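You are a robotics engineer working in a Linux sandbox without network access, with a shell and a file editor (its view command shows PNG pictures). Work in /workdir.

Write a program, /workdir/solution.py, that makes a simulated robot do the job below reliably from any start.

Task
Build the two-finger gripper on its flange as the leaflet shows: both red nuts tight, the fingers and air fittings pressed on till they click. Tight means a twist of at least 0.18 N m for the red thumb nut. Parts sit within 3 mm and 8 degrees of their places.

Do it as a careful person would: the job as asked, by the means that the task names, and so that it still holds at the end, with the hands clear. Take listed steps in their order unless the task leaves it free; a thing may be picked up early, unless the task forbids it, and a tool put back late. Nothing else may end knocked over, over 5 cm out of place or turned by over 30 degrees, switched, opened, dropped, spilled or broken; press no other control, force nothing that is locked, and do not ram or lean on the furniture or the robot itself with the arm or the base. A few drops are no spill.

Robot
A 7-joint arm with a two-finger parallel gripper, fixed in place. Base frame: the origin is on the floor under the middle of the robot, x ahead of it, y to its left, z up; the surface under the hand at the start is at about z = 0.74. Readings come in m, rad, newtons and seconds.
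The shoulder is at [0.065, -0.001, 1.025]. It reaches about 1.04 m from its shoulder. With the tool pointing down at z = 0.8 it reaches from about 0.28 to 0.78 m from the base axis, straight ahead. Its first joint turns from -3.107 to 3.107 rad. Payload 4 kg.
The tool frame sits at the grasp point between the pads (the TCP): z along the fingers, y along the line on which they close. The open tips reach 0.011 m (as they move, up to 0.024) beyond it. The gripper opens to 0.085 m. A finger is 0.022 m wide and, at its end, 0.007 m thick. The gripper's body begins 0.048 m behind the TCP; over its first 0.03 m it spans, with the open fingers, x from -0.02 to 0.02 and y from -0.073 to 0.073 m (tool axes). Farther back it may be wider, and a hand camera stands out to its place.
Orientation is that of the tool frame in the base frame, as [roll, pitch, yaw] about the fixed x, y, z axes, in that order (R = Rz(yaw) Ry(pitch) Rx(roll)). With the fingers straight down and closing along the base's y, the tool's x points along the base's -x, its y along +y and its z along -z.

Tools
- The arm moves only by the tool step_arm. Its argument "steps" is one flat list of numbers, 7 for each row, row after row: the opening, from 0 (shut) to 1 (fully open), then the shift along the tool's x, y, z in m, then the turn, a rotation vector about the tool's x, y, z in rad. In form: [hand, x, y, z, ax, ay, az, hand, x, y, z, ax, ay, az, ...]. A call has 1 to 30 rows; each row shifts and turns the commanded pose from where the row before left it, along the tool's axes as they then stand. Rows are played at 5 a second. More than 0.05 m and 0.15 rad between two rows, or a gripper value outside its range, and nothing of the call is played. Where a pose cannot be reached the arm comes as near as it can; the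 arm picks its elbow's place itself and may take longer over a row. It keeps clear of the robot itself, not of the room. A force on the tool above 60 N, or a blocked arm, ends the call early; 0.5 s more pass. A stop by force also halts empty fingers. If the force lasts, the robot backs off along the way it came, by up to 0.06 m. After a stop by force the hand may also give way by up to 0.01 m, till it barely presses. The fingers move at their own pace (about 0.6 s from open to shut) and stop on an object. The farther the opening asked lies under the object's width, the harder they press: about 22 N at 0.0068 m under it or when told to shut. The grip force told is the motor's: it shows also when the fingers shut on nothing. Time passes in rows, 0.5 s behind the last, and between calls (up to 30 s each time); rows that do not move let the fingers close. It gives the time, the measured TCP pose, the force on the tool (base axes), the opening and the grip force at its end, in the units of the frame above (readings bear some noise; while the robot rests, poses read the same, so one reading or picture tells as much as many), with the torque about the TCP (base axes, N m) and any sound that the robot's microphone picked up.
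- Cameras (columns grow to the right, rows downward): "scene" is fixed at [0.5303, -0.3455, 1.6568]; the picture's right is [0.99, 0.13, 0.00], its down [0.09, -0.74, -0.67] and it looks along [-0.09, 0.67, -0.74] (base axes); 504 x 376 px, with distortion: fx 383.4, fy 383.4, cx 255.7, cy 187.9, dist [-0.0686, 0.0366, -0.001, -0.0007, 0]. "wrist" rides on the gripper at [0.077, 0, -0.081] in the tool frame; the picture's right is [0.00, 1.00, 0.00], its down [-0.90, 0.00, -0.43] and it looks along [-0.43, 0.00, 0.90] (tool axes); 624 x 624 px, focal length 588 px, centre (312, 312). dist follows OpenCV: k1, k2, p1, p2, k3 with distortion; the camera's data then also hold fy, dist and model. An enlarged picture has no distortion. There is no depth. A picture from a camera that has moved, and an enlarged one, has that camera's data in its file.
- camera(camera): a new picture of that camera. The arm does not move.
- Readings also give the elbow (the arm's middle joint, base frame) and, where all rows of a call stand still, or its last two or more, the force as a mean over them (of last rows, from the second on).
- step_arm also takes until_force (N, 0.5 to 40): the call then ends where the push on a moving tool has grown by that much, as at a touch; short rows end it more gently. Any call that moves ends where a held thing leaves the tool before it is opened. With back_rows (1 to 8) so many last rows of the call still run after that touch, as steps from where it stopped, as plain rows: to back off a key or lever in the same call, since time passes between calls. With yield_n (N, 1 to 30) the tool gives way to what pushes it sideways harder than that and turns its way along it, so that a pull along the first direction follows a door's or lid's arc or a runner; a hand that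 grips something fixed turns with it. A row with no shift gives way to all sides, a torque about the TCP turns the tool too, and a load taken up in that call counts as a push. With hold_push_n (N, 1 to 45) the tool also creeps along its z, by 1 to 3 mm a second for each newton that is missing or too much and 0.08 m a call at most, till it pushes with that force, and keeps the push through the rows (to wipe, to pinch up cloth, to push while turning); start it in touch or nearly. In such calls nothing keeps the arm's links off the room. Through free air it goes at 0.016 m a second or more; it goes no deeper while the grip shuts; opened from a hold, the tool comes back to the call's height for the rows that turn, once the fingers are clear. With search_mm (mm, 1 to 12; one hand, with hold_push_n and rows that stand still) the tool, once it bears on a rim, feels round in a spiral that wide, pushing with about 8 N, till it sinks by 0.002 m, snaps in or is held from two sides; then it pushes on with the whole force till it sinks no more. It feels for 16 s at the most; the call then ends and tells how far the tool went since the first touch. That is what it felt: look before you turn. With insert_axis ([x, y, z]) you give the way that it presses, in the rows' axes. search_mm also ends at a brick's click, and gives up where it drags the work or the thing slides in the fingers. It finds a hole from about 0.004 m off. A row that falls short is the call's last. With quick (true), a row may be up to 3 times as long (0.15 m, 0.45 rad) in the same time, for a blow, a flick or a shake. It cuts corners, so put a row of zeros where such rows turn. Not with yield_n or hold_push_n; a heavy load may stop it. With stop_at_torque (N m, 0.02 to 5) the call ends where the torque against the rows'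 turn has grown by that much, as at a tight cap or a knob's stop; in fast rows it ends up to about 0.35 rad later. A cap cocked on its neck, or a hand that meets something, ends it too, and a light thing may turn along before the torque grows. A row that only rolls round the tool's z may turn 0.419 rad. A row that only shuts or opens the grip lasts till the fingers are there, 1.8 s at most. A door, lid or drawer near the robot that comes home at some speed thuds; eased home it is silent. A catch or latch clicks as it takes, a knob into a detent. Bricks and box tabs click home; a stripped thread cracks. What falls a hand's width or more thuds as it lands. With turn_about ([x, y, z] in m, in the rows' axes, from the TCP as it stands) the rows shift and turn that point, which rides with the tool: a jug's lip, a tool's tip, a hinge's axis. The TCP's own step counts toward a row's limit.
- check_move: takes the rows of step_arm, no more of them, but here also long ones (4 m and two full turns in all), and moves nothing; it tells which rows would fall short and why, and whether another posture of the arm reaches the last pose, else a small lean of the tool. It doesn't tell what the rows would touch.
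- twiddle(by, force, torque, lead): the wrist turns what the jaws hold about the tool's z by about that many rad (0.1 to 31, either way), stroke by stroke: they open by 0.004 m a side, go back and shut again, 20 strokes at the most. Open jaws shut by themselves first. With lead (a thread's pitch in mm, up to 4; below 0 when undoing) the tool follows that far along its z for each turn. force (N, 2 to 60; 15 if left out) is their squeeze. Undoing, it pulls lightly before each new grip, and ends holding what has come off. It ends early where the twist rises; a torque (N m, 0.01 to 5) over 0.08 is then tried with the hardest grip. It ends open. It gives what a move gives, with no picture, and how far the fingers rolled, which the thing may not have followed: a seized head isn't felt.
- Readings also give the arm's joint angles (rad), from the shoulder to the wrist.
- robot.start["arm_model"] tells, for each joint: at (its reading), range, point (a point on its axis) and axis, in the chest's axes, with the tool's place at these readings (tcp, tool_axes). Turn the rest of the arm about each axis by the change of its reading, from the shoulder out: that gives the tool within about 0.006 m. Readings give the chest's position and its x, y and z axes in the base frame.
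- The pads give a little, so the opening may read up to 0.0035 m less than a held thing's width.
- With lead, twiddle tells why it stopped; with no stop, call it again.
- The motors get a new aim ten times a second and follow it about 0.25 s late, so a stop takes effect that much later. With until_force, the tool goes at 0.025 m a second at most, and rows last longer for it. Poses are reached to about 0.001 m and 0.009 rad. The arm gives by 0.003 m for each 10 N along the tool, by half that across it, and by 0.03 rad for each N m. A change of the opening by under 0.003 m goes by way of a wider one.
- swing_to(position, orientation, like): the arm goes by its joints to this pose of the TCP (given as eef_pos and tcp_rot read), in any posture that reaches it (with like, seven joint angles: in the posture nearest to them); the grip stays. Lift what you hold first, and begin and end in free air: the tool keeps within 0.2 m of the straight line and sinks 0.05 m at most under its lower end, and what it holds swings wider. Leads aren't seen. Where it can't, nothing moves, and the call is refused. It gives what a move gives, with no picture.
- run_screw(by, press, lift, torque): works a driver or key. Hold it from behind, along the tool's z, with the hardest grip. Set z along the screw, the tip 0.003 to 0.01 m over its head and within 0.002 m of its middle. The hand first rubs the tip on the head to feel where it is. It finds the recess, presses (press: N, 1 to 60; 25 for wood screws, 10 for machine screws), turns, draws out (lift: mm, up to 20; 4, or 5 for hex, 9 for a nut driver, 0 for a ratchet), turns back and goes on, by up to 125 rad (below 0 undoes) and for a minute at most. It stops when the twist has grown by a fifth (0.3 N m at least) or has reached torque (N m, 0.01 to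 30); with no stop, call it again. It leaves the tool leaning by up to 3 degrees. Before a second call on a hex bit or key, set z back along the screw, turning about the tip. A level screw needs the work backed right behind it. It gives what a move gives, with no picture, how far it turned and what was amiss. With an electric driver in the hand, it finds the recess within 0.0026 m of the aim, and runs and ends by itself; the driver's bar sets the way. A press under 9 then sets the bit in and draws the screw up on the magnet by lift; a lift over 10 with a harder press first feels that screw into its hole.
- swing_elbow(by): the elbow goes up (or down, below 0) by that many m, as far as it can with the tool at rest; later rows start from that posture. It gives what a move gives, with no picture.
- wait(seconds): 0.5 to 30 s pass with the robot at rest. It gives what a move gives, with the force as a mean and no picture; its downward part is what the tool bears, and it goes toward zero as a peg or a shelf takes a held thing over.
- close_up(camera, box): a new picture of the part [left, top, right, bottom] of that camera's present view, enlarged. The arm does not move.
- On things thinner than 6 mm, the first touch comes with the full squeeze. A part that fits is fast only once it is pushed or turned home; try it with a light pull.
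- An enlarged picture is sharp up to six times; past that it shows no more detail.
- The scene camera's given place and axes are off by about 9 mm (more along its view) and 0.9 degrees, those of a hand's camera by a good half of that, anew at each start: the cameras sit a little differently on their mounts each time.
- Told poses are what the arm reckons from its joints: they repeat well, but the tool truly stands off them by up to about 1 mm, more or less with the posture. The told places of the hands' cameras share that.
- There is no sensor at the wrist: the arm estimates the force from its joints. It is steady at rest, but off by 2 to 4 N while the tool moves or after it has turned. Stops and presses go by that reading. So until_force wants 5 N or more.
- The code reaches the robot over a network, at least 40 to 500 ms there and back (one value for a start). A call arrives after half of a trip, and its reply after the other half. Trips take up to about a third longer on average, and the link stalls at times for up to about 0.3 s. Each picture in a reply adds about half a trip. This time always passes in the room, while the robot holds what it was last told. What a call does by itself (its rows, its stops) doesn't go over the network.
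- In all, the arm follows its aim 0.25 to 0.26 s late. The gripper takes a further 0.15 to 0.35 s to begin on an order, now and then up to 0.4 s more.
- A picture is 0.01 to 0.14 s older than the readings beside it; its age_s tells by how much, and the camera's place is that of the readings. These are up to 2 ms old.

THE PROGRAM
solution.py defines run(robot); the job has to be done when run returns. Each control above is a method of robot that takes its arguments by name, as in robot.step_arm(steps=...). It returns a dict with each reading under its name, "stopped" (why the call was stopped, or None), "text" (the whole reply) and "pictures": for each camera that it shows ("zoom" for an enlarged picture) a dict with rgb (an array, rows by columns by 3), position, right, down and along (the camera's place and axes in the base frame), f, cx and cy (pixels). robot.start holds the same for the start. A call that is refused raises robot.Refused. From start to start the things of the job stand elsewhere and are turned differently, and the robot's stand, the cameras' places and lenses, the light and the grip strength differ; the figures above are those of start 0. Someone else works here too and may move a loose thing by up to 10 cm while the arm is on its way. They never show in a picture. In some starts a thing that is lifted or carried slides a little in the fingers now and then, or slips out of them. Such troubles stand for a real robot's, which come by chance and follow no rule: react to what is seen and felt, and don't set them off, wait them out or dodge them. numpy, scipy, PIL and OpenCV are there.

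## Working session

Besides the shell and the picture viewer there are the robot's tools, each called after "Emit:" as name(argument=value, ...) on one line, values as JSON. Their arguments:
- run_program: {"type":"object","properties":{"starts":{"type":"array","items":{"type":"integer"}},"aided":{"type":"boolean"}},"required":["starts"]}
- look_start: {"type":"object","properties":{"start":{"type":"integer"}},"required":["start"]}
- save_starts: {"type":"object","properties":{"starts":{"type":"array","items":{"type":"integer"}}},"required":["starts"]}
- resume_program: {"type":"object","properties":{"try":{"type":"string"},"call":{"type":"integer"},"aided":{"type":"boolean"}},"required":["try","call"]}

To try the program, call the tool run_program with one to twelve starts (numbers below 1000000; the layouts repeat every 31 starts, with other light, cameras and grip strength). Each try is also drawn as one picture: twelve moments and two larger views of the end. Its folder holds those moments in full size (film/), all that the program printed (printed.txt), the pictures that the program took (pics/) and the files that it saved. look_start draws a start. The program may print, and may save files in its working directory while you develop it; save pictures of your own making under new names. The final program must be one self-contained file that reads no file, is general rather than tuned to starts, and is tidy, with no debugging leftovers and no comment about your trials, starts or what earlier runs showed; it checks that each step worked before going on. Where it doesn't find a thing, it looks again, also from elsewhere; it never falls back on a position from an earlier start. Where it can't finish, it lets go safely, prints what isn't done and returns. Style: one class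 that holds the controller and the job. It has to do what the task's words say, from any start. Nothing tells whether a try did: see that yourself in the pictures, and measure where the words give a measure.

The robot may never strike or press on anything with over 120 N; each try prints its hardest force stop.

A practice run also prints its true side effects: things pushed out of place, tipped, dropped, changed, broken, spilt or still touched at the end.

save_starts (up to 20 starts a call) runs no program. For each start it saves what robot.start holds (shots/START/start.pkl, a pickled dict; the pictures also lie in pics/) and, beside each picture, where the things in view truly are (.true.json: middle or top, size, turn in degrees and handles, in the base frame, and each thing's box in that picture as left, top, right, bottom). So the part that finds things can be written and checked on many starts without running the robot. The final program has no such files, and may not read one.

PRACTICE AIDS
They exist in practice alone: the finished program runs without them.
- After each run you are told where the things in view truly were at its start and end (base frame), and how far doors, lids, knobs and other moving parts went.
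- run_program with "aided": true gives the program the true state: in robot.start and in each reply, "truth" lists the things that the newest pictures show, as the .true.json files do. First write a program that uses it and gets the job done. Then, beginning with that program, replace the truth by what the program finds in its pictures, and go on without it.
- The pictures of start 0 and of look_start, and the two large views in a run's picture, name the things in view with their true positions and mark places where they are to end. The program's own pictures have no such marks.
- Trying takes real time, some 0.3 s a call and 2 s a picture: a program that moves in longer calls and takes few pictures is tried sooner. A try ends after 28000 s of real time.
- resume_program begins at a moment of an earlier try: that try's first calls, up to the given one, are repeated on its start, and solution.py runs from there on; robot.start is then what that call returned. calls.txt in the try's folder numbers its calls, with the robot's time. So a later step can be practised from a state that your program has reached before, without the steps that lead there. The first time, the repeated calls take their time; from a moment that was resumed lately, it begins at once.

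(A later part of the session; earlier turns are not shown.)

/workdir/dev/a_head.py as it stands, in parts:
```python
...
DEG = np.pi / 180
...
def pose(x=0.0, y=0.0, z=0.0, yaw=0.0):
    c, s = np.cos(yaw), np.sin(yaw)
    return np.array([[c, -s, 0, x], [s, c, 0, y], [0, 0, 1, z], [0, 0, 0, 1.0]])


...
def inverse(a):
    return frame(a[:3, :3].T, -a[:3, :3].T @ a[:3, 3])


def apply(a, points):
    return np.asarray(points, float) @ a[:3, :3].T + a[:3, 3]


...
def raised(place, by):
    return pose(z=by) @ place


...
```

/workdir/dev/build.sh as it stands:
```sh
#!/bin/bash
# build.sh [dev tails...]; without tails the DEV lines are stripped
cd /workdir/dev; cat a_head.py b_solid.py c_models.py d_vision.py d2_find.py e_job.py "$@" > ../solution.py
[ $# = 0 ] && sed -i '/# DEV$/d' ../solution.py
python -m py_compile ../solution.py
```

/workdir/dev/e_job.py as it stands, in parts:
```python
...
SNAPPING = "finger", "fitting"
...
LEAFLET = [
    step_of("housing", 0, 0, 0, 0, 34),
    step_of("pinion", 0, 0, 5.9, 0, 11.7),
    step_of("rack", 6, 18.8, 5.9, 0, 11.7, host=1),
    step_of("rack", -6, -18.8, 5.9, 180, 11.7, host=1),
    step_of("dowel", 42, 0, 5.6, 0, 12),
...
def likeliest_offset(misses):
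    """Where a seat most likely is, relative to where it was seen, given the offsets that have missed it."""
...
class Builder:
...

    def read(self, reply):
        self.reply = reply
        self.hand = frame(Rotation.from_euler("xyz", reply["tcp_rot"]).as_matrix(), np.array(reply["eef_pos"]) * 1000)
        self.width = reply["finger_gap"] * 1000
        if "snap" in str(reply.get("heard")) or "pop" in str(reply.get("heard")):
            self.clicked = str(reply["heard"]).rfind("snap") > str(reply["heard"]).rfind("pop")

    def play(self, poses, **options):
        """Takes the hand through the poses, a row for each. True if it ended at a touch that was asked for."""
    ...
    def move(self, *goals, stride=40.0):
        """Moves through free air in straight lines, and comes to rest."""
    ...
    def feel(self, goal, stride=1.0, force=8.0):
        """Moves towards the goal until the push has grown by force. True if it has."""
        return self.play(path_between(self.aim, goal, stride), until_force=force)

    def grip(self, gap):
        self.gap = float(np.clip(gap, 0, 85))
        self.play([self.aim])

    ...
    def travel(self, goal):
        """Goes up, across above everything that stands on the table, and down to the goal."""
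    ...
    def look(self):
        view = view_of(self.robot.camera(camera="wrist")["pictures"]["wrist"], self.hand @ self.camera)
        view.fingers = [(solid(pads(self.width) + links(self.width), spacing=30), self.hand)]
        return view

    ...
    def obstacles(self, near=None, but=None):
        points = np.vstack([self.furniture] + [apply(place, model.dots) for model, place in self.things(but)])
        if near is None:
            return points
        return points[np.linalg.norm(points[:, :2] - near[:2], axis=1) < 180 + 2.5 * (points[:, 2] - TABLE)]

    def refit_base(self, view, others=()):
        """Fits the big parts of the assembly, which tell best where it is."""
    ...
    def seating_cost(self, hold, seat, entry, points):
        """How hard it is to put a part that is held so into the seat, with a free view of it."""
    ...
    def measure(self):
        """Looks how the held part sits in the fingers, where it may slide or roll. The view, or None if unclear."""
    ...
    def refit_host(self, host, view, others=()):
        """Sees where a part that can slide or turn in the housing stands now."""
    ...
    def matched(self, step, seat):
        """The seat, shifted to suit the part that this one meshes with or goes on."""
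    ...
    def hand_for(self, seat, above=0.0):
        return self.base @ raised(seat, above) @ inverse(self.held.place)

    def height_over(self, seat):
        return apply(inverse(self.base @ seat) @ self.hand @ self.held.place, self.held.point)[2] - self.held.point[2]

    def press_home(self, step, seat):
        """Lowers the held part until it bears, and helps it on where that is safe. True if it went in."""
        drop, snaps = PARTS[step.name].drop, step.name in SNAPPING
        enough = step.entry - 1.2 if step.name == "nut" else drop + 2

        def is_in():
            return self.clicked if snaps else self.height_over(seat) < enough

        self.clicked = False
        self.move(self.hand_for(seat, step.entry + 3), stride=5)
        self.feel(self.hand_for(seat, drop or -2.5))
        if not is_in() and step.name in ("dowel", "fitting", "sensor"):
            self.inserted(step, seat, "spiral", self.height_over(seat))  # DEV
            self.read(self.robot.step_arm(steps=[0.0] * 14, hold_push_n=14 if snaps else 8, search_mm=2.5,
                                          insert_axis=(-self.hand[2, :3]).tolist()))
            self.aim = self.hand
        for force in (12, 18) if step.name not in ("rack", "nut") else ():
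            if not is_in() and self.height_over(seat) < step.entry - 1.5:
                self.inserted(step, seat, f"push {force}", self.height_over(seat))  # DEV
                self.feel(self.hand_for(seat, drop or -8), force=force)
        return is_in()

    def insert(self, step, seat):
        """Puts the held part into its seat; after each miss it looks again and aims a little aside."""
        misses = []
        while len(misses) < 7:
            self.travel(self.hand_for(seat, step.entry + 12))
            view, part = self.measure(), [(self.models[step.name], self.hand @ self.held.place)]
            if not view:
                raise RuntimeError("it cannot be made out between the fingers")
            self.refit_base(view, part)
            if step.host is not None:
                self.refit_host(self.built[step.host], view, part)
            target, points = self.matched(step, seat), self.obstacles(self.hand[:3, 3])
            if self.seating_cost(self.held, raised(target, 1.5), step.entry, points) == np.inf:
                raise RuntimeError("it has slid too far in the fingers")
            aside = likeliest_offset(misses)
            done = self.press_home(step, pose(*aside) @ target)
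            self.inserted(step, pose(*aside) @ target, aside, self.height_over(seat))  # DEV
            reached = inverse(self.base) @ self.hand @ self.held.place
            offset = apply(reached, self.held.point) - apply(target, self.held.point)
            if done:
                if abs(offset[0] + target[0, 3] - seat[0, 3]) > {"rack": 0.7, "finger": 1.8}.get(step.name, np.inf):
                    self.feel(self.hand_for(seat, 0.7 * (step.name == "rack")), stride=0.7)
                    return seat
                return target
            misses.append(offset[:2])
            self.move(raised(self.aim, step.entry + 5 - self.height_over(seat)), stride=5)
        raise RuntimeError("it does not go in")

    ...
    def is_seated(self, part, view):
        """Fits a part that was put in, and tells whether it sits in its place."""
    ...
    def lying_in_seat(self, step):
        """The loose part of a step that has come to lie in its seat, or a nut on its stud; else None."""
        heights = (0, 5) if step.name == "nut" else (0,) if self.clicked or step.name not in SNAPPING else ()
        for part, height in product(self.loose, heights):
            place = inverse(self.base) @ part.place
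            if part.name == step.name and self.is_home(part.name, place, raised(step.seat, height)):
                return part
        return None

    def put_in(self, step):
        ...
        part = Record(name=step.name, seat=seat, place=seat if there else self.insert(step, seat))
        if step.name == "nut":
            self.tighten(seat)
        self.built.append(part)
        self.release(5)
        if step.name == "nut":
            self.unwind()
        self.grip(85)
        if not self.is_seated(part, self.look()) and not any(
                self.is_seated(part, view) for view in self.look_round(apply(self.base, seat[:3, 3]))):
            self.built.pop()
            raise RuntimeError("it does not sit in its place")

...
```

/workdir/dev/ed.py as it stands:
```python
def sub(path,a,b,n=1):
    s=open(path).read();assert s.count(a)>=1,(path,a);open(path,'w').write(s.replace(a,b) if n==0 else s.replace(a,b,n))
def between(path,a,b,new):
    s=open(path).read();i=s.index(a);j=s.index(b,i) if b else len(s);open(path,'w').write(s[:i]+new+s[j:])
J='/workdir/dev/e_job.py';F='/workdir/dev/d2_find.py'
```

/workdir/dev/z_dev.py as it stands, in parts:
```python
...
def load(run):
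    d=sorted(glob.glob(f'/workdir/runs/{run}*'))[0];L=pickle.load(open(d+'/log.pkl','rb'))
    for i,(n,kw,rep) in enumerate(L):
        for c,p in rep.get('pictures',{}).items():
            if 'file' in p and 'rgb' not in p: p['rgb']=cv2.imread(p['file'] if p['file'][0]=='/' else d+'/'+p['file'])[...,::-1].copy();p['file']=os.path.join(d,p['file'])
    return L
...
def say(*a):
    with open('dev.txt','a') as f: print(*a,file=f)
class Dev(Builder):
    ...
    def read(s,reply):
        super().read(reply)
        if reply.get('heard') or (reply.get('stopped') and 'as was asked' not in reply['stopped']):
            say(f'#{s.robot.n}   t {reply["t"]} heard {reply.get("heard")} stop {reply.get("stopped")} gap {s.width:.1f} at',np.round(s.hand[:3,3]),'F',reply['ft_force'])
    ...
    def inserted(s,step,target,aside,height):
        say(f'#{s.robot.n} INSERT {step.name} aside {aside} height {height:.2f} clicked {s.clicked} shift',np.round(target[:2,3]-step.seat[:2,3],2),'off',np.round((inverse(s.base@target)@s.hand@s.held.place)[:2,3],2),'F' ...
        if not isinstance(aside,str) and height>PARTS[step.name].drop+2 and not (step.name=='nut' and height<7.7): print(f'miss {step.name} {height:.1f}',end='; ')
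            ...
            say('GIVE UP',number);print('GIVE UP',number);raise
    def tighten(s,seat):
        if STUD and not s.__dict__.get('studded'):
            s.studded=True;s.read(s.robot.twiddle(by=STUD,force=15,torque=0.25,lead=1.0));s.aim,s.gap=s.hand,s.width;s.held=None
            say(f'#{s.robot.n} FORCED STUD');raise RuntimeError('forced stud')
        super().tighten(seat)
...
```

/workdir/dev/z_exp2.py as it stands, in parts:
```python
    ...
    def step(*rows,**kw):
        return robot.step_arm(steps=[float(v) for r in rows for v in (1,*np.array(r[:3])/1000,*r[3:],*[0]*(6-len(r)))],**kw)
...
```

```bash
cd /workdir/runs; ls -d */ | cut -c1-3 | sort -u | tr '\n' ' '; echo; grep -c "heard pop\|heard.*pop" */dev.txt | grep -v ":0"; grep -B3 -A3 "pop" */dev.txt | cut -c1-200 | head -150
```

```text
030 031 032 033 034 039 040 
031_start31/dev.txt:1
031_start46/dev.txt:1
032_start42/dev.txt:2
034_start69/dev.txt:1
039_start316/dev.txt:2
039_start449/dev.txt:1
040_start31/dev.txt:1
031_start31/dev.txt-#376 base: score 0.93 n 526 d [-0.02  0.06  0.23] [-0.   0.1 -0. ]
031_start31/dev.txt-#378   t 900.7 heard snap stop None gap 14.0 at [501. 311. 800.] F [-0.2, -0.4, 5.7]
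031_start31/dev.txt-#378 INSERT fitting aside [0. 0.] height -0.76 clicked True shift [0. 0.] off [0.09 0.07] F [-0.2, -0.4, 5.7]
031_start31/dev.txt:#379   t 902.5 heard pop stop None gap 20.8 at [501. 311. 800.] F [0.8, -0.1, 1.4]
031_start31/dev.txt-#382 base: score 0.91 n 527 d [ 0.26 -0.3  -0.11] [-0.   0.1 -0. ]
031_start31/dev.txt-#383 built fitting: score 0.77 n 546 d [-0.41 -0.38 -0.54] [-0.1 -0.3 -0.8]
031_start31/dev.txt-#383 PLAN fitting t 906.5 at [454. 275. 740.] up 1.00 cost 0.2/4.8 gap 25.5 pt (0, 0, 15.5) lean 0/0 roll -44/6 
--
031_start46/dev.txt-#386 base: score 0.92 n 479 d [-0.12  0.08 -0.03] [-0.1 -0.1  0.2]
031_start46/dev.txt-#388   t 964.7 heard snap stop None gap 16.0 at [500. 311. 801.] F [-1.0, -1.1, 4.1]
031_start46/dev.txt-#388 INSERT fitting aside [0. 0.] height -0.07 clicked True shift [0. 0.] off [ 0.3  -0.22] F [-1.0, -1.1, 4.1]
031_start46/dev.txt:#389   t 966.4 heard pop stop None gap 20.4 at [500. 311. 801.] F [-0.2, -0.3, 0.8]
031_start46/dev.txt-#392 base: score 0.94 n 511 d [-0.1   0.02 -0.2 ] [-0.   0.  -0.1]
031_start46/dev.txt-#393 built fitting: score 0.93 n 594 d [ 0.35 -0.04  0.04] [-0.5  0.2  0.2]
031_start46/dev.txt-#393 PLAN fitting t 970.4 at [278. 347. 740.] up 1.00 cost 0.1/2.6 gap 25.5 pt (0, 0, 15.5) lean 0/0 roll 25/7 
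--
032_start42/dev.txt-#851 SURVEY 2 cpu 16 block(327,446)0.95 sensor(228,469)0.86 fitting(501,448)0.76 fitting(571,310 PROPPED z766)
032_start42/dev.txt-#851 PLAN fitting t 1653.5 at [571. 310. 766.] up 1.00 cost 12.7/31.1 gap 25.5 pt (0, 0, 15.5) lean 0/1 roll 15/2 
032_start42/dev.txt-#856 picked gap 15.3 force 29.9
032_start42/dev.txt:#857   t 1665.5 heard pop stop None gap 14.1 at [571. 310. 822.] F [-0.2, -0.7, -0.7]
032_start42/dev.txt-#861 held fitting: score 0.73 n 676 d [ 0.14  0.   -0.08] [-0.1 -0.4 -0. ]
032_start42/dev.txt-#861 base: score 0.86 n 436 d [ 0.36 -0.32 -0.43] [ 0.  -0.1  0. ]
032_start42/dev.txt-#863   t 1674.1 heard snap stop stopped in row 14: the force on the tool changed by as much as was asked; the commanded pose now lies on the row's line, as far along as the tool go
--
032_start42/dev.txt-#930 SURVEY 3 cpu 17 block(327,447)0.95 sensor(228,469)0.89 fitting(501,448)0.78 fitting(571,310 PROPPED z766)
032_start42/dev.txt-#930 PLAN fitting t 1761.0 at [571. 310. 766.] up 1.00 cost 14.3/32.7 gap 25.5 pt (0, 0, 15.5) lean 0/1 roll 17/2 
032_start42/dev.txt-#935 picked gap 15.3 force 29.5
032_start42/dev.txt:#936   t 1772.8 heard pop stop None gap 14.1 at [571. 310. 820.] F [-3.1, 0.6, -1.0]
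032_start42/dev.txt-#940 held fitting: score 0.74 n 684 d [-0.05  0.   -0.28] [0.  1.3 0. ]
032_start42/dev.txt-#940 base: score 0.86 n 432 d [-0.16 -0.06 -0.51] [ 0.  -0.1  0.1]
032_start42/dev.txt-#942 INSERT fitting aside spiral height 5.82 clicked False shift [0. 0.] off [-0.42  0.36] F [-0.6, -1.1, 0.4]
--
034_start69/dev.txt-#583 built rack: score 0.73 n 206 d [-0.1  -0.77  0.09] [-0.  -0.2 -0.6]
034_start69/dev.txt-#585   t 1370.5 heard snap stop None gap 15.9 at [420. 381. 829.] F [1.4, -1.3, 3.9]
034_start69/dev.txt-#585 INSERT finger aside [0. 0.] height -1.00 clicked True shift [ 1.27 -0.97] off [0.44 0.35] F [1.4, -1.3, 3.9]
034_start69/dev.txt:#587   t 1374.9 heard pop stop None gap 20.8 at [420. 383. 829.] F [0.6, 0.8, -1.5]
034_start69/dev.txt-#590 base: score 0.92 n 610 d [ 0.09 -0.24 -0.03] [ 0.  -0.   0.1]
034_start69/dev.txt-#591 built finger: score 0.86 n 1244 d [ 0.08 -1.66  0.74] [ 4.6  0.1 -0.3]
034_start69/dev.txt-#594 base: score 0.97 n 472 d [ 0.01 -0.28  0.07] [-0.   0.  -0.2]
--
039_start316/dev.txt-#333 base: score 0.96 n 502 d [-0.31 -0.34 -0.02] [-0.1  0.   0.1]
039_start316/dev.txt-#335   t 870.1 heard snap stop stopped in row 14: the force on the tool changed by as much as was asked; the commanded pose now lies on the row's line, as far along as the tool go
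039_start316/dev.txt-#335 INSERT fitting aside [0. 0.] height -0.21 clicked True shift [0. 0.] off [0.3  0.32] F [0.3, 0.8, 0.0]
039_start316/dev.txt:#336   t 871.3 heard pop stop None gap 20.9 at [359. 311. 800.] F [-0.4, 0.2, 0.4]
039_start316/dev.txt-#339 base: score 0.97 n 459 d [0.32 0.29 0.24] [-0.1  0.1  0.2]
039_start316/dev.txt-#340 built fitting: score 0.93 n 556 d [ 0.1  -0.25 -0.4 ] [-0.6  0.1  0.1]
039_start316/dev.txt-#340 PLAN fitting t 875.4 at [224. 416. 740.] up 1.00 cost 0.1/9.9 gap 25.5 pt (0, 0, 15.5) lean 0/0 roll -24/-4 
--
039_start316/dev.txt-#352 base: score 0.89 n 449 d [-0.43 -0.29 -0.38] [-0.   0.  -0.1]
039_start316/dev.txt-#354   t 898.0 heard snap stop None gap 15.5 at [310. 359. 802.] F [-0.6, -0.8, 6.4]
039_start316/dev.txt-#354 INSERT fitting aside [0. 0.] height -0.03 clicked True shift [0. 0.] off [ 0.16 -0.17] F [-0.6, -0.8, 6.4]
039_start316/dev.txt:#355   t 899.7 heard pop stop None gap 20.2 at [310. 359. 802.] F [0.1, 0.6, -0.6]
039_start316/dev.txt-#358 base: score 0.97 n 462 d [0.51 0.54 0.1 ] [-0.  0.  0.]
039_start316/dev.txt-#359 built fitting: score 0.95 n 578 d [ 0.28 -0.33 -0.33] [ -0.5   0.1 -15.1]
039_start316/dev.txt-#359 PLAN sensor t 903.6 at [430. 224. 740.] up 1.00 cost 0.0/0.1 gap 23.2 pt (0, 0, 28.5) lean 0/0 roll 1/-0 
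--
039_start449/dev.txt-#416 base: score 0.95 n 470 d [-0.31  0.13 -0.11] [0.  0.  0.1]
039_start449/dev.txt-#418   t 1000.1 heard snap stop stopped in row 14: the force on the tool changed by as much as was asked; the commanded pose now lies on the row's line, as far along as the tool g
039_start449/dev.txt-#418 INSERT fitting aside [0. 0.] height -0.39 clicked True shift [0. 0.] off [ 0.11 -0.33] F [-1.4, -0.3, 0.7]
039_start449/dev.txt:#419   t 1001.6 heard pop stop None gap 20.5 at [452. 360. 802.] F [-1.1, 0.6, 0.6]
039_start449/dev.txt-#422 base: score 0.98 n 490 d [ 0.01  0.02 -0.12] [-0.  0.  0.]
039_start449/dev.txt-#423 built fitting: score 0.93 n 554 d [-0.25  0.23 -0.47] [-0.4 -0.1  0.1]
039_start449/dev.txt-#423 PLAN sensor t 1005.3 at [186. 439. 740.] up 1.00 cost 0.0/0.1 gap 23.2 pt (0, 0, 28.5) lean 0/0 roll 4/10 
--
040_start31/dev.txt-#587 base: score 0.87 n 439 d [-0.27 -0.61  0.36] [0.  0.  0.4]
040_start31/dev.txt-#589   t 1289.9 heard snap stop None gap 16.0 at [452. 360. 802.] F [-0.7, -0.7, 1.9]
040_start31/dev.txt-#589 INSERT fitting aside [0. 0.] height -0.70 clicked True shift [0. 0.] off [0.26 0.64] F [-0.7, -0.7, 1.9]
040_start31/dev.txt:#590   t 1291.3 heard pop stop None gap 20.8 at [454. 358. 800.] F [0.9, 0.5, -0.6]
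040_start31/dev.txt-#593 base: score 0.88 n 464 d [ 0.01  0.24 -0.15] [ 0.1 -0.  -0.1]
040_start31/dev.txt-#594 built fitting: score 0.93 n 534 d [ 0.05  0.08 -0.86] [-1.  -0.4  0.2]
040_start31/dev.txt-#594 PLAN sensor t 1295.1 at [516. 581. 740.] up 1.00 cost 3.0/6.2 gap 23.2 pt (0, 0, 28.5) lean 15/16 roll 7/10 
```

```bash
cd /tmp/w; cat > c2.py <<'E'
import pickle,numpy as np
L=pickle.load(open('/workdir/runs/039_start316/log.pkl','rb'))
for i in list(range(334,339))+list(range(353,358)):
    n,kw,r=L[i]
    if 'eef_pos' in r:
        print(i,n,{k:v for k,v in kw.items() if k!='steps'},len(kw.get('steps',[]))//7,np.round(np.reshape(kw['steps'],(-1,7))[-1],4));print('   ',r['text'].replace('\n',' | ')[:700])
E
python3 c2.py
```

```text
334 step_arm {} 4 [0. 0. 0. 0. 0. 0. 0.]
    t: 866.3 | eef_pos: [0.3582, 0.3112, 0.8115] | tcp_rot: [3.14, -0.012, 0.78] | ft_force: [-0.9, -1.0, 0.0] | mean force: [-0.62, -0.86, 0.07] | ft_torque: [-0.01, -0.35, 0.25] | finger_gap: 0.0158 | finger_force: 25.3 | joint angles: [0.332, 0.735, -0.719, 1.876, 0.684, 0.78, -0.646] | elbow: [0.3262, 0.0851, 1.3399] | joints allow a turn about the tool's z of: [4.014, -4.189] | chest position: [0.0, 0.0001, 1.0248] | chest axes: [[1.0, 0.0, 0.0], [0.0, 1.0, 0.0], [0.0, 0.0, 1.0]]
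335 step_arm {'until_force': 8.0} 14 [ 0.      0.      0.      0.001   0.0002  0.0004 -0.0002]
    t: 870.1 | eef_pos: [0.3592, 0.3114, 0.8005] | tcp_rot: [-3.136, -0.017, 0.78] | ft_force: [0.3, 0.8, 0.0] | ft_torque: [-0.09, 0.19, -0.11] | finger_gap: 0.0158 | finger_force: 25.9 | joint angles: [0.339, 0.752, -0.7, 1.887, 0.7, 0.744, -0.654] | elbow: [0.331, 0.0881, 1.3348] | joints allow a turn about the tool's z of: [4.014, -4.189] | chest position: [0.0, 0.0001, 1.0248] | chest axes: [[1.0, 0.0, 0.0], [0.0, 1.0, 0.0], [0.0, 0.0, 1.0]] | heard: snap | stopped in row 14: the force on the tool changed by as much as was asked; the commanded pose now lies on the row's line, as far along as the tool got
336 step_arm {} 1 [0.2412 0.     0.     0.     0.     0.     0.    ]
    t: 871.3 | eef_pos: [0.3592, 0.3113, 0.8005] | tcp_rot: [-3.137, -0.017, 0.789] | ft_force: [-0.4, 0.2, 0.4] | mean force: [-0.17, 0.35, 0.19] | ft_torque: [0.12, 0.09, -0.21] | finger_gap: 0.0209 | finger_force: 0.0 | joint angles: [0.337, 0.752, -0.702, 1.887, 0.702, 0.745, -0.648] | elbow: [0.331, 0.0881, 1.3348] | joints allow a turn about the tool's z of: [4.014, -4.189] | chest position: [0.0, 0.0001, 1.0248] | chest axes: [[1.0, 0.0, 0.0], [0.0, 1.0, 0.0], [0.0, 0.0, 1.0]] | heard: pop
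337 step_arm {} 8 [0.2412 0.     0.     0.     0.     0.     0.    ]
    t: 873.6 | eef_pos: [0.3588, 0.3107, 0.8605] | tcp_rot: [-3.137, -0.017, 0.789] | ft_force: [0.8, 1.1, -0.8] | mean force: [0.57, 0.82, -0.67] | ft_torque: [-0.16, 0.17, -0.28] | finger_gap: 0.0209 | finger_force: 0.1 | joint angles: [0.278, 0.653, -0.789, 1.833, 0.588, 0.885, -0.553] | elbow: [0.304, 0.062, 1.362] | joints allow a turn about the tool's z of: [4.014, -4.189] | chest position: [0.0, 0.0001, 1.0248] | chest axes: [[1.0, 0.0, 0.0], [0.0, 1.0, 0.0], [0.0, 0.0, 1.0]]
338 step_arm {} 1 [1. 0. 0. 0. 0. 0. 0.]
    t: 875.4 | eef_pos: [0.3587, 0.3107, 0.8604] | tcp_rot: [-3.137, -0.017, 0.789] | ft_force: [1.0, 1.1, -0.9] | mean force: [0.86, 1.14, -0.84] | ft_torque: [-0.14, 0.21, -0.28] | finger_gap: 0.0853 | finger_force: 0.1 | joint angles: [0.278, 0.653, -0.789, 1.833, 0.588, 0.885, -0.553] | elbow: [0.3049, 0.062, 1.362] | joints allow a turn about the tool's z of: [4.014, -4.189] | chest position: [0.0, 0.0001, 1.0248] | chest axes: [[1.0, 0.0, 0.0], [0.0, 1.0, 0.0], [0.0, 0.0, 1.0]]
353 step_arm {} 4 [0. 0. 0. 0. 0. 0. 0.]
    t: 894.6 | eef_pos: [0.3107, 0.3596, 0.8134] | tcp_rot: [3.133, -0.014, 0.777] | ft_force: [-0.2, 0.4, 1.7] | mean force: [0.21, 0.54, 1.78] | ft_torque: [0.11, 0.02, 0.08] | finger_gap: 0.0155 | finger_force: 25.5 | joint angles: [0.52, 0.731, -0.684, 1.85, 0.656, 0.789, -0.78] | elbow: [0.3048, 0.132, 1.341] | joints allow a turn about the tool's z of: [3.84, -4.363] | chest position: [0.0, 0.0001, 1.0248] | chest axes: [[1.0, 0.0, 0.0], [0.0, 1.0, 0.0], [0.0, 0.0, 1.0]]
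354 step_arm {'until_force': 8.0} 14 [ 0.     -0.     -0.      0.001   0.0002 -0.      0.    ]
    t: 898.0 | eef_pos: [0.3104, 0.3593, 0.8019] | tcp_rot: [3.133, -0.014, 0.78] | ft_force: [-0.6, -0.8, 6.4] | ft_torque: [-0.26, -0.1, 0.12] | finger_gap: 0.0155 | finger_force: 25.7 | joint angles: [0.517, 0.757, -0.691, 1.859, 0.7, 0.771, -0.815] | elbow: [0.3119, 0.1352, 1.3329] | joints allow a turn about the tool's z of: [3.84, -4.363] | chest position: [-0.0001, -0.0, 1.0248] | chest axes: [[1.0, 0.0, 0.0001], [0.0, 1.0, 0.0001], [-0.0001, -0.0001, 1.0]] | heard: snap
355 step_arm {} 1 [0.2412 0.     0.     0.     0.     0.     0.    ]
    t: 899.7 | eef_pos: [0.3104, 0.3591, 0.8018] | tcp_rot: [3.133, -0.014, 0.777] | ft_force: [0.1, 0.6, -0.6] | mean force: [0.04, 0.53, -0.59] | ft_torque: [-0.17, -0.21, 0.0] | finger_gap: 0.0202 | finger_force: 0.1 | joint angles: [0.517, 0.757, -0.689, 1.859, 0.698, 0.771, -0.815] | elbow: [0.3119, 0.1352, 1.3329] | joints allow a turn about the tool's z of: [3.84, -4.363] | chest position: [0.0, 0.0001, 1.0248] | chest axes: [[1.0, 0.0, 0.0], [0.0, 1.0, 0.0], [0.0, 0.0, 1.0]] | heard: pop
356 step_arm {} 8 [0.2412 0.     0.     0.     0.     0.     0.    ]
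    t: 902.0 | eef_pos: [0.3105, 0.3596, 0.8592] | tcp_rot: [3.138, -0.011, 0.778] | ft_force: [-0.5, -1.0, -2.9] | mean force: [-0.5, -0.88, -2.94] | ft_torque: [0.03, -0.06, -0.16] | finger_gap: 0.0202 | finger_force: 0.1 | joint angles: [0.461, 0.667, -0.771, 1.801, 0.588, 0.908, -0.721] | elbow: [0.2931, 0.108, 1.3579] | joints allow a turn about the tool's z of: [3.84, -4.363] | chest position: [0.0, 0.0001, 1.0248] | chest axes: [[1.0, 0.0, 0.0], [0.0, 1.0, 0.0], [0.0, 0.0, 1.0]]
357 step_arm {} 1 [1. 0. 0. 0. 0. 0. 0.]
    t: 903.6 | eef_pos: [0.3105, 0.3596, 0.8591] | tcp_rot: [3.138, -0.011, 0.778] | ft_force: [-0.5, -0.7, -2.3] | mean force: [-0.54, -0.74, -2.54] | ft_torque: [0.03, -0.04, -0.16] | finger_gap: 0.085 | finger_force: 0.3 | joint angles: [0.461, 0.667, -0.771, 1.801, 0.588, 0.908, -0.721] | elbow: [0.2931, 0.108, 1.3579] | joints allow a turn about the tool's z of: [3.84, -4.363] | chest position: [0.0, 0.0001, 1.0248] | chest axes: [[1.0, 0.0, 0.0], [0.0, 1.0, 0.0], [0.0, 0.0, 1.0]]
```

```bash
cd /tmp/w; cat > c3.py <<'E'
import pickle,numpy as np,glob,re,os
from scipy.spatial.transform import Rotation as R
np.set_printoptions(suppress=True,linewidth=220,precision=2)
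rows=[]
for d in sorted(glob.glob('/workdir/runs/0[34]*')):
    if not os.path.exists(d+'/log.pkl'): continue
    L=pickle.load(open(d+'/log.pkl','rb'))
    ins={}
    for l in open(d+'/dev.txt'):
        m=re.match(r'#(\d+) INSERT (fitting|finger) aside \[.*height (\S+) clicked True shift (\[.*?\]) off (\[.*?\])',l)
        if m: ins[int(m.group(1))]=m.groups()[1:]
    for i,(name,h,sh,off) in ins.items():
        j=i+1
        while j<len(L) and not (L[j][0]=='step_arm' and L[j][1]['steps'][0]>0): j+=1
        if j>=len(L)-2 or 'eef_pos' not in L[j][2]: continue
        a,b=L[j-1][2],L[j][2]
        pop=any('pop' in str(L[k][2].get('heard')) for k in range(i+1,j+3))
        Ra=R.from_euler('xyz',a['tcp_rot']).as_matrix();Rb=R.from_euler('xyz',b['tcp_rot']).as_matrix()
        dp=(np.array(b['eef_pos'])-a['eef_pos'])*1000@Ra
        dr=R.from_matrix(Ra.T@Rb).as_rotvec()*57.3
        kind='spiral' if 'search_mm' in L[i][1] else 'stop' if L[i][2]['stopped'] else 'end'
        rows.append((name,pop,os.path.basename(d),i,kind,float(h),off,np.array(a['ft_force'])@Ra,np.array(a['ft_torque'])@Ra,a['finger_gap']*1000,a['finger_force'],dp,dr))
for name in ('fitting','finger'):
    S=[r for r in rows if r[0]==name];print(name,len(S),sum(r[1] for r in S))
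    for r in sorted(S,key=lambda r:(not r[1],r[4]))[:200 if name=='fitting' else 4]:
        print('POP' if r[1] else '   ',r[2],r[3],r[4],r[5],r[6],'F',r[7],'T',r[8],round(r[9],1),r[10],'dp',np.round(r[11],1),'dr',np.round(r[12],1))
E
python3 c3.py | cut -c1-210
```

```text
fitting 81 6
POP 031_start31 378 end -0.76 [0.09 0.07] F [-0.39  0.12 -5.7 ] T [-0.01 -0.18 -0.05] 14.0 32.0 dp [-0.1 -0.1  0.1] dr [-0.1 -0.   0. ]
POP 031_start46 388 end -0.07 [ 0.3  -0.22] F [-1.44  0.06 -4.12] T [0.12 0.01 0.02] 16.0 36.8 dp [-0.2  0.1  0.1] dr [-0.1  0.  -0.2]
POP 039_start316 354 end -0.03 [ 0.16 -0.17] F [-0.9   0.2  -6.41] T [-0.25 -0.11 -0.12] 15.5 25.7 dp [-0.1  0.1  0.1] dr [-0.  -0.   0.2]
POP 040_start31 589 end -0.7 [0.26 0.64] F [-0.95 -0.02 -1.92] T [ 0.01 -0.01  0.08] 16.0 31.5 dp [-0.   1.4  1.2] dr [-0.  -0.1 -0.5]
POP 039_start316 335 stop -0.21 [0.3  0.32] F [ 0.78 -0.36  0.02] T [ 0.07 -0.2   0.11] 15.8 25.9 dp [-0.1  0.1 -0. ] dr [-0.  -0.  -0.5]
POP 039_start449 418 stop -0.39 [ 0.11 -0.33] F [-1.21 -0.77 -0.7 ] T [ 0.15  0.22 -0.22] 16.0 33.5 dp [ 0.4 -0.4 -0.7] dr [ 0.   0.1 -0.5]
    030_start1 1044 end 0.81 [0.67 0.64] F [ 3.3   1.88 -4.53] T [ 0.11 -0.25 -0.16] 16.0 28.5 dp [-0.1  0.1  0.1] dr [ 0.1 -0.1  0. ]
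    030_start1 1063 end 0.15 [-0.14  0.01] F [-0.37  1.93 -5.3 ] T [ 0.24  0.06 -0.05] 16.0 29.1 dp [0. 0. 0.] dr [0. 0. 0.]
    031_start105 362 end -0.34 [-0.73 -0.27] F [-1.55  0.57 -1.61] T [ 0.06 -0.01 -0.03] 16.0 42.1 dp [0.6 0.1 1.9] dr [ 0.1  0.2 -0. ]
    031_start35 446 end -0.97 [-0.4   0.18] F [ 1.53  1.09 -2.69] T [ 0.21 -0.26  0.  ] 16.0 21.1 dp [-0.   0.1  1.1] dr [0. 0. 0.]
    031_start36 443 end -0.39 [-0.13 -0.09] F [-1.    0.48 -5.61] T [0.06 0.03 0.02] 16.0 42.9 dp [-0.   0.   0.1] dr [0. 0. 0.]
    031_start36 462 end -0.31 [-0.48 -0.04] F [ 0.44 -1.3  -4.29] T [-0.08  0.06 -0.14] 16.0 42.7 dp [-0.9  0.2  1.3] dr [0. 0. 0.]
    031_start44 394 end -0.47 [-0.16  0.03] F [ 1.67  0.54 -5.27] T [ 0.2  -0.54 -0.13] 16.1 38.7 dp [-0.1  0.   0.1] dr [0. 0. 0.]
    031_start63 398 end -0.6 [-0.45 -0.13] F [ 2.99 -0.15 -1.46] T [ 0.51 -0.26  0.17] 16.0 21.2 dp [-0.6  0.4  1.6] dr [0. 0. 0.]
    031_start64 358 end 0.08 [ 0.2  -0.11] F [-2.87  1.14 -5.65] T [ 0.11  0.13 -0.02] 16.0 30.6 dp [0. 0. 0.] dr [0. 0. 0.]
    031_start72 338 end -0.52 [-0.61  0.61] F [-0.8  -2.91 -4.59] T [-0.25 -0.37  0.08] 16.1 36.4 dp [0. 0. 0.] dr [0. 0. 0.]
    031_start72 357 end -0.17 [-0.5   0.38] F [ 0.34 -0.37 -2.6 ] T [ 0.06 -0.21  0.09] 16.1 36.3 dp [0.  0.3 2.3] dr [0.2 0.1 0.3]
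    031_start96 352 end -0.55 [-0.86 -0.23] F [-1.62  0.28 -4.53] T [0.2  0.13 0.  ] 16.1 26.4 dp [0.6 0.4 1.7] dr [0. 0. 0.]
    031_start96 371 end 0.09 [ 0.1  -0.26] F [-0.17  2.45 -4.02] T [ 0.41 -0.17 -0.12] 16.1 27.0 dp [-0.1  0.2  2.1] dr [-0.1 -0.  -0. ]
    032_start34 780 end 0.13 [0.01 0.29] F [-2.45  0.64 -1.63] T [ 0.19  0.19 -0.02] 16.1 32.0 dp [-0.2  0.   2.4] dr [0. 0. 0.]
    032_start39 640 end 0.22 [-0.25  0.26] F [-0.8   0.27 -5.61] T [ 0.12 -0.33 -0.04] 16.1 41.4 dp [-0.4 -0.1  1. ] dr [-0.2  0.  -0. ]
    032_start45 883 end -0.92 [-0.9 -0.1] F [-1.97  0.31 -3.3 ] T [ 0.09  0.21 -0.15] 16.1 31.9 dp [0.1 0.2 1.1] dr [0. 0. 0.]
    032_start66 887 end -1.22 [-0.3  -0.02] F [-0.47 -1.7  -2.61] T [-0.15  0.01 -0.09] 16.0 41.7 dp [0.2 0.1 1.3] dr [0. 0. 0.]
    034_start46 752 end -0.71 [-0.68 -0.35] F [-1.18  0.51 -3.9 ] T [ 0.28 -0.3  -0.19] 16.0 36.5 dp [-0.1  0.  -0. ] dr [-0.1  0.   0. ]
    034_start71 772 end -0.21 [-0.29  0.3 ] F [-1.26 -0.14 -6.2 ] T [ 0.13 -0.08 -0.11] 16.0 26.4 dp [-0.  -0.   0.1] dr [0. 0. 0.]
    034_start74 835 end -0.53 [ 0.45 -0.01] F [-0.53  1.51 -3.08] T [0.25 0.1  0.04] 16.1 21.6 dp [ 0.3 -0.   1.4] dr [0. 0. 0.]
    039_start318 339 end -0.05 [-0.27 -0.03] F [-2.64  0.53 -4.93] T [0.09 0.21 0.05] 16.1 19.8 dp [-0.   0.   0.1] dr [0. 0. 0.]
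    039_start320 390 end -0.22 [-0.08  0.34] F [-2.06 -1.01 -4.63] T [-0.08 -0.02 -0.03] 16.1 36.2 dp [-0.1 -0.1 -0. ] dr [0. 0. 0.]
    039_start322 359 end -0.53 [-0.25  0.13] F [ 0.64  0.34 -2.1 ] T [ 0.06  0.04 -0.  ] 16.0 34.6 dp [-0.  -0.3  1.7] dr [0. 0. 0.]
    039_start343 352 end 0.55 [0.02 0.04] F [-2.91 -0.57 -6.36] T [-0.01  0.18 -0.06] 16.0 40.9 dp [0. 0. 0.] dr [-0.   0.   0.1]
    039_start343 371 end 0.12 [0.09 0.21] F [ 0.61  2.85 -5.81] T [ 0.3  -0.2  -0.01] 16.0 40.8 dp [ 0.1 -0.1  0. ] dr [ 0.  -0.  -0.1]
    039_start376 334 end -0.69 [-0.24 -0.18] F [ 0.02  0.32 -3.2 ] T [ 0.16 -0.33 -0.14] 15.9 40.4 dp [ 0.7 -0.7  1.8] dr [0. 0. 0.]
    039_start376 369 end -0.33 [-0.5   0.26] F [ 0.51  0.28 -2.7 ] T [ 0.06 -0.14 -0.03] 15.9 39.5 dp [-0.8 -0.5  1. ] dr [ 0.4  0.3 -0. ]
    039_start411 363 end -0.25 [-0.49  0.04] F [-1.12 -0.45 -5.7 ] T [-0.13 -0.21 -0.01] 16.0 22.8 dp [-0.1 -0.1  0. ] dr [0. 0. 0.]
    039_start435 344 end 0.13 [ 0.35 -0.39] F [ 0.05  0.59 -6.5 ] T [ 0.08 -0.32 -0.06] 16.0 31.1 dp [-0.1  0.1  0.1] dr [0. 0. 0.]
    039_start440 438 end -0.33 [-0.51 -0.11] F [-0.44  2.2  -5.4 ] T [ 0.13 -0.39 -0.08] 15.9 24.0 dp [-0.1  0.1 -0.1] dr [ 0.1  0.1 -0.1]
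    039_start449 399 end -0.7 [-0.26 -0.64] F [ 1.32 -0.71 -3.58] T [-0.   -0.38  0.07] 16.0 34.3 dp [ 0.1 -0.1  0.6] dr [-0.  -0.1 -0. ]
    040_start31 570 end -0.23 [0.06 0.47] F [-0.25 -1.07 -4.61] T [-0.07 -0.24  0.05] 16.0 31.5 dp [-0.1  0.1  0.1] dr [0. 0. 0.]
    040_start442 330 end 0.23 [0.01 0.04] F [-2.42  0.34 -5.72] T [-0.03  0.03 -0.13] 16.1 27.0 dp [-0.1 -0.1  0.1] dr [0. 0. 0.]
    040_start448 390 end 0.16 [-0.27 -0.09] F [ 0.41  0.21 -3.49] T [-0.11 -0.33  0.01] 16.0 25.1 dp [0.1 0.  2.1] dr [0. 0. 0.]
    040_start448 410 end 0.14 [-0.11  0.23] F [ 0.09 -0.54 -6.3 ] T [-0.11 -0.21 -0.03] 16.0 24.8 dp [-0.1 -0.1 -0. ] dr [0. 0. 0.]
    031_start31 401 spiral -0.68 [0.02 1.04] F [-1.27  0.71 -1.3 ] T [0.16 0.04 0.06] 16.0 31.6 dp [-0.1  0.1 -0.1] dr [0. 0. 0.]
    031_start38 513 spiral -1.03 [ 0.01 -0.37] F [-0.76  0.21 -1.61] T [-0.06  0.01  0.04] 16.1 32.6 dp [ 0.1 -0.1 -0.1] dr [0. 0. 0.]
    032_start39 660 spiral -0.47 [-0.79 -0.14] F [ 1.41  0.27 -1.3 ] T [-0.05 -0.09  0.14] 16.1 41.6 dp [0. 0. 0.] dr [0. 0. 0.]
    032_start42 784 spiral -0.57 [ 0.09 -0.56] F [ 0.96 -0.26 -1.09] T [ 0.07 -0.16 -0.08] 14.1 29.4 dp [-0.3 -0.3  0.2] dr [0. 0. 0.]
    032_start42 943 spiral -1.39 [-1.1  0. ] F [-0.77  0.71 -0.17] T [ 0.12  0.11 -0.13] 14.1 29.9 dp [0. 0. 0.] dr [0. 0. 0.]
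    032_start45 856 spiral -0.63 [-0.62 -0.3 ] F [-1.27  0.53 -1.54] T [0.05 0.01 0.03] 13.9 32.1 dp [0. 0. 0.] dr [0. 0. 0.]
    034_start65 1392 spiral -0.99 [-1.05 -0.07] F [-0.9   1.49  1.31] T [ 0.31  0.11 -0.13] 16.1 43.0 dp [-0.  -0.1 -0. ] dr [0. 0. 0.]
    034_start71 808 spiral -0.2 [0.03 0.11] F [ 1.77 -0.07  0.1 ] T [ 0.01 -0.24 -0.08] 16.0 26.0 dp [0. 0. 0.] dr [ 0.1 -0.1 -0. ]
    034_start74 706 spiral -1.04 [-0.21  0.  ] F [-0.14 -0.57 -0.3 ] T [-0.06  0.06  0.02] 16.1 21.6 dp [0. 0. 0.] dr [0. 0. 0.]
    039_start320 371 spiral -0.45 [-0.17 -0.03] F [-0.56 -1.27  0.09] T [-0.14  0.02  0.16] 16.1 35.9 dp [0. 0. 0.] dr [0. 0. 0.]
    039_start322 340 spiral -0.38 [-0.19 -0.64] F [ 1.38  0.09 -2.07] T [ 0.18 -0.08 -0.01] 16.0 34.3 dp [0. 0. 0.] dr [0. 0. 0.]
    039_start375 368 spiral -0.23 [-0.32 -0.2 ] F [1.13 0.01 0.31] T [ 0.04 -0.18 -0.06] 16.0 24.0 dp [0. 0. 0.] dr [0. 0. 0.]
    039_start375 388 spiral -2.51 [0.39 0.21] F [-3.16 -4.06 -6.62] T [-0.02 -0.24 -0.1 ] 16.0 23.7 dp [ 0.1 -0.1  0.1] dr [-0.1 -0.  -0.1]
    039_start383 441 spiral -0.82 [-0.21  0.08] F [-0.08  0.49  0.1 ] T [ 0.15 -0.13 -0.02] 16.0 30.3 dp [-0.  -0.   0.1] dr [0. 0. 0.]
    039_start411 344 spiral -0.3 [-0.74 -0.42] F [ 0.15 -1.55 -2.6 ] T [-0.29 -0.02 -0.04] 16.0 23.1 dp [0.1 0.1 0. ] dr [0. 0. 0.]
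    039_start435 364 spiral -0.13 [ 0.11 -0.73] F [-0.21  2.76 -0.69] T [ 0.16 -0.14 -0.01] 16.0 31.9 dp [ 0.  -0.1 -0. ] dr [ 0.  -0.1 -0. ]
    040_start442 350 spiral -0.42 [-0.06 -0.1 ] F [ 0.95 -0.64 -2.99] T [-0.32 -0.15 -0.02] 16.1 26.9 dp [0.1 0.1 0. ] dr [0. 0. 0.]
    030_start2 946 stop -0.87 [-0.48  0.13] F [ 0.51 -1.22 -1.99] T [-0.08  0.06 -0.14] 16.0 36.8 dp [-0.1 -0.1 -0. ] dr [0. 0. 0.]
    030_start2 965 stop -0.4 [-0.34  0.06] F [ 0.07 -2.04  1.31] T [ 0.02 -0.37  0.19] 16.0 37.0 dp [ 1.1  0.5 -1.1] dr [0. 0. 0.]
    031_start105 381 stop -0.55 [-0.59 -0.27] F [ 0.21 -1.06 -0.41] T [-0.07 -0.01 -0.03] 16.0 43.4 dp [0.1 0.1 0. ] dr [0. 0. 0.]
    031_start35 481 stop -0.64 [-0.57  0.18] F [ 2.41  0.88 -0.4 ] T [ 0.11 -0.39 -0.  ] 16.0 20.4 dp [0. 0. 0.] dr [0. 0. 0.]
    031_start38 381 stop -0.68 [-0.35 -0.1 ] F [-0.84 -1.41 -0.61] T [-0.2   0.19 -0.1 ] 16.1 32.6 dp [ 0.   0.1 -0.6] dr [0. 0. 0.]
    031_start44 371 stop 0.03 [-0.17 -0.33] F [-0.04 -0.04 -3.9 ] T [-0.16 -0.04  0.1 ] 16.1 39.1 dp [0.  0.1 0. ] dr [0.5 0.1 0. ]
    031_start46 407 stop 0.17 [ 0.09 -0.16] F [ 0.47 -0.56 -2.19] T [-0.1  -0.05  0.2 ] 16.0 36.7 dp [-0.  -0.1  0.1] dr [-0.5 -0.3 -0. ]
    031_start63 379 stop -0.24 [-0.29  0.29] F [ 0.42 -0.56  0.31] T [-0.23  0.02 -0.24] 16.0 20.6 dp [ 0.3 -0.2 -0.9] dr [0. 0. 0.]
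    031_start64 339 stop -0.05 [-0.21  0.09] F [ 0.3  -0.14 -0.99] T [-0.01 -0.04  0.12] 16.0 30.8 dp [0. 0. 0.] dr [0. 0. 0.]
    031_start68 459 stop -0.18 [-0.02 -0.01] F [1.84 0.26 1.1 ] T [0.06 0.06 0.12] 16.0 24.7 dp [ 0.  -0.  -1.1] dr [0. 0. 0.]
    031_start68 482 stop 0.05 [-0.05 -0.08] F [-1.11  0.86 -0.62] T [0.37 0.21 0.07] 16.0 24.8 dp [ 0.1 -0.1 -0.1] dr [-0.4 -0.3 -0.1]
    032_start32 947 stop -0.42 [-0.37 -0.16] F [ 1.7   0.72 -0.57] T [ 0.06 -0.11  0.14] 16.0 39.7 dp [ 0.4 -0.1 -0.2] dr [0. 0. 0.]
    032_start32 966 stop -0.19 [-0.1   0.33] F [1.33 0.65 1.61] T [-0.03 -0.18 -0.01] 16.0 39.6 dp [-0.3 -0.  -1.2] dr [ 0.3  0.5 -0. ]
    032_start34 761 stop -0.14 [-0.3  -0.06] F [-0.14 -1.55 -1.01] T [-0.04  0.11 -0.2 ] 16.1 32.0 dp [0.5 0.8 0.3] dr [0. 0. 0.]
    032_start42 863 stop -0.54 [-0.55  0.08] F [ 0.42  0.47 -0.2 ] T [ 0.12 -0.22 -0.06] 14.1 30.1 dp [ 0.4  0.3 -0.1] dr [ 0.  -0.  -0.1]
    032_start66 844 stop -0.08 [-0.25  0.59] F [-0.41 -0.21  1.8 ] T [ 0.13 -0.31 -0.12] 16.0 41.9 dp [ 0.2  0.2 -0.2] dr [ 0.2  0.2 -0.3]
    034_start46 771 stop -0.34 [-0.38  0.21] F [-3.1  -1.29 -1.31] T [0.03 0.26 0.03] 16.0 37.2 dp [ 0.6  0.1 -0.3] dr [0. 0. 0.]
    034_start65 1411 stop -0.88 [-0.86 -0.03] F [ 0.6  -1.27  1.79] T [-0.05 -0.25 -0.16] 16.1 43.0 dp [ 0.7 -0.1 -0.4] dr [0. 0. 0.]
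    039_start318 358 stop -0.27 [-0.43  0.05] F [-0.56  0.71 -0.01] T [ 0.22 -0.15  0.25] 16.1 20.5 dp [ 1.8 -0.4  0. ] dr [-0.  -0.1  0. ]
    039_start383 519 stop -0.72 [ 0.26 -0.14] F [-2.61 -1.35 -0.22] T [-0.2 -0.1 -0.1] 16.0 30.6 dp [0.6 0.5 0. ] dr [-0.  -0.   0.1]
    039_start440 415 stop 0.11 [-0.    0.09] F [ 0.55 -1.28 -0.6 ] T [-0.35 -0.27  0.02] 15.9 23.7 dp [-0.  -0.   0.1] dr [0. 0. 0.]
    040_start316 480 stop -0.62 [-0.8  -0.16] F [ 1.55 -0.39  1.61] T [ 0.11 -0.01 -0.19] 15.8 25.7 dp [ 0.4  0.2 -1.3] dr [-0.   0.1 -0. ]
    040_start316 499 stop -0.33 [-0.24  0.3 ] F [ 0.72  0.56 -0.59] T [ 0.06 -0.06 -0.02] 15.8 25.8 dp [-0.1  0.1 -0. ] dr [0. 0. 0.]
finger 88 1
POP 034_start69 585 end -1.0 [0.44 0.35] F [-3.24 -1.15  1.82] T [-0.14  0.17 -0.01] 15.9 30.6 dp [0.  0.1 0.3] dr [ 0.  -0.1  0.5]
    030_start1 488 end -0.34 [ 0.95 -0.03] F [ 0.36 -0.23 -3.7 ] T [-0.2  -0.06 -0.08] 16.0 28.9 dp [-0.1  0.1 -0. ] dr [-0.1 -0.  -0. ]
    030_start1 653 end 0.13 [ 0.51 -0.35] F [ 3.16  1.39 -4.97] T [-0.2  -0.08 -0.02] 16.0 28.4 dp [-0.1  0.1  0.1] dr [-0.  -0.1  0. ]
    030_start2 588 end -0.57 [0.27 0.07] F [ 0.02  0.15 -4.1 ] T [-0.23 -0.06  0.13] 16.0 36.7 dp [ 0.1 -0.2  0. ] dr [0. 0. 0.]
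```

```bash
cd /tmp/w; cat > c4.py <<'E'
import pickle,glob,os,collections
C=collections.Counter()
for d in sorted(glob.glob('/workdir/runs/0[34]*')):
    if not os.path.exists(d+'/log.pkl'): continue
    L=pickle.load(open(d+'/log.pkl','rb'))
    for i,(n,kw,r) in enumerate(L):
        h=r.get('heard')
        if h or 'heard' in str(r.get('text','')):
            C[n,str(h)]+=1
            if 'pop' in str(h): print(os.path.basename(d),i,n,h)
for k,v in C.most_common(): print(k,v)
print([ (n,list(r)) for n,kw,r in L if n=='camera'][0])
E
python3 c4.py; grep -h "FORCED DROP" /workdir/runs/03*/dev.txt | awk '{print $4,$5}' | sort | uniq -c | grep "tip\|fitting\|sensor\|finger"
```

```text
031_start31 379 step_arm pop
031_start46 389 step_arm pop
032_start42 857 step_arm pop
032_start42 936 step_arm pop
034_start69 587 step_arm pop
039_start316 336 step_arm pop
039_start316 355 step_arm pop
039_start449 419 step_arm pop
040_start31 590 step_arm pop
('step_arm', 'snap') 170
('step_arm', 'pop') 9
('step_arm', 'thud') 6
('step_arm', 'thud, thud') 3
('wait', 'thud, thud, thud, thud') 1
('camera', ['stopped', 'text', 'taken', 'pictures'])
     11 finger assembly
      3 finger carry
      5 fitting assembly
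      1 fitting carry
      3 sensor assembly
     10 tip assembly
      5 tip carry
```

```bash
cd /workdir/dev; python3 - <<'E'
from ed import *
sub(J,'''            return self.clicked if snaps else self.height_over(seat) < enough

        self.clicked = False
''','''            return self.clicked and (snaps or self.height_over(seat) < enough)

        self.clicked &= not snaps
''')
between(J,'    def insert(self, step, seat):','    def tighten','''    def stays_in(self):
        """Opens the fingers round the held part. True unless a snap gives as they do; then they take it again."""
        self.grip(self.held.width + 5)
        if not self.clicked:
            self.grip(0)
        return self.clicked

    def insert(self, step, seat):
        """Puts the held part into its seat; after each miss it looks again and aims a little aside."""
        misses = []
        for _ in range(7):
            self.travel(self.hand_for(seat, step.entry + 12))
            view, part = self.measure(), [(self.models[step.name], self.hand @ self.held.place)]
            if not view:
                raise RuntimeError("it cannot be made out between the fingers")
            self.refit_base(view, part)
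            if step.host is not None:
                self.refit_host(self.built[step.host], view, part)
            target, points = self.matched(step, seat), self.obstacles(self.hand[:3, 3])
            if self.seating_cost(self.held, raised(target, 1.5), step.entry, points) == np.inf:
                raise RuntimeError("it has slid too far in the fingers")
            aside = likeliest_offset(misses)
            done = self.press_home(step, pose(*aside) @ target)
            self.inserted(step, pose(*aside) @ target, aside, self.height_over(seat))  # DEV
            reached = inverse(self.base) @ self.hand @ self.held.place
            offset = apply(reached, self.held.point) - apply(target, self.held.point)
            if not done:
                misses.append(offset[:2])
            elif abs(offset[0] + target[0, 3] - seat[0, 3]) > {"rack": 0.7, "finger": 1.8}.get(step.name, np.inf):
                self.feel(self.hand_for(seat, 0.7 * (step.name == "rack")), stride=0.7)
                target = seat
            if done and (step.name == "nut" or self.stays_in()):
                return target
            self.move(raised(self.aim, step.entry + 5 - self.height_over(seat)), stride=5)
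        raise RuntimeError("it does not go in")

''')
sub(J,'''(0,) if self.clicked or step.name not in SNAPPING else ()''','''(0,) if self.clicked else ()''')
sub(J,'''        if not self.is_seated(part, self.look()) and not any(
''','''        if not self.clicked or not self.is_seated(part, self.look()) and not any(
''')
sub(J,'''        self.clicked = False
        for attempt''','''        self.clicked = LEAFLET[number].name not in SNAPPING
        for attempt''')
sub(J,'''    def read(self, reply):
''','''    def read(self, reply):
        """Takes in the readings. A part snaps as it clicks home, and pops as it comes loose again."""
''')
E
cat > z_pop.py <<'E'

_stays=Dev.stays_in
def stays_in(s):
    k=len(s.built);done=s.__dict__.setdefault('twisted',set())
    if k>=9 and k<15 and k not in done:
        done.add(k);a=s.aim;ang=(3 if k not in (11,12) else 9)*DEG
        s.play([a@pose(yaw=ang/2),a@pose(yaw=ang),a@pose(yaw=ang)]);say(f'#{s.robot.n} FORCED TWIST',k,s.clicked)
        s.play([a,a]);say(f'#{s.robot.n} back',s.clicked)
        if k in (10,14):
            s.grip(s.held.width+5);say('forced general recovery',s.clicked);return True
    return _stays(s)
Dev.stays_in=stays_in
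E
./build.sh z_dev.py z_pop.py
```

```text
(no output)
```

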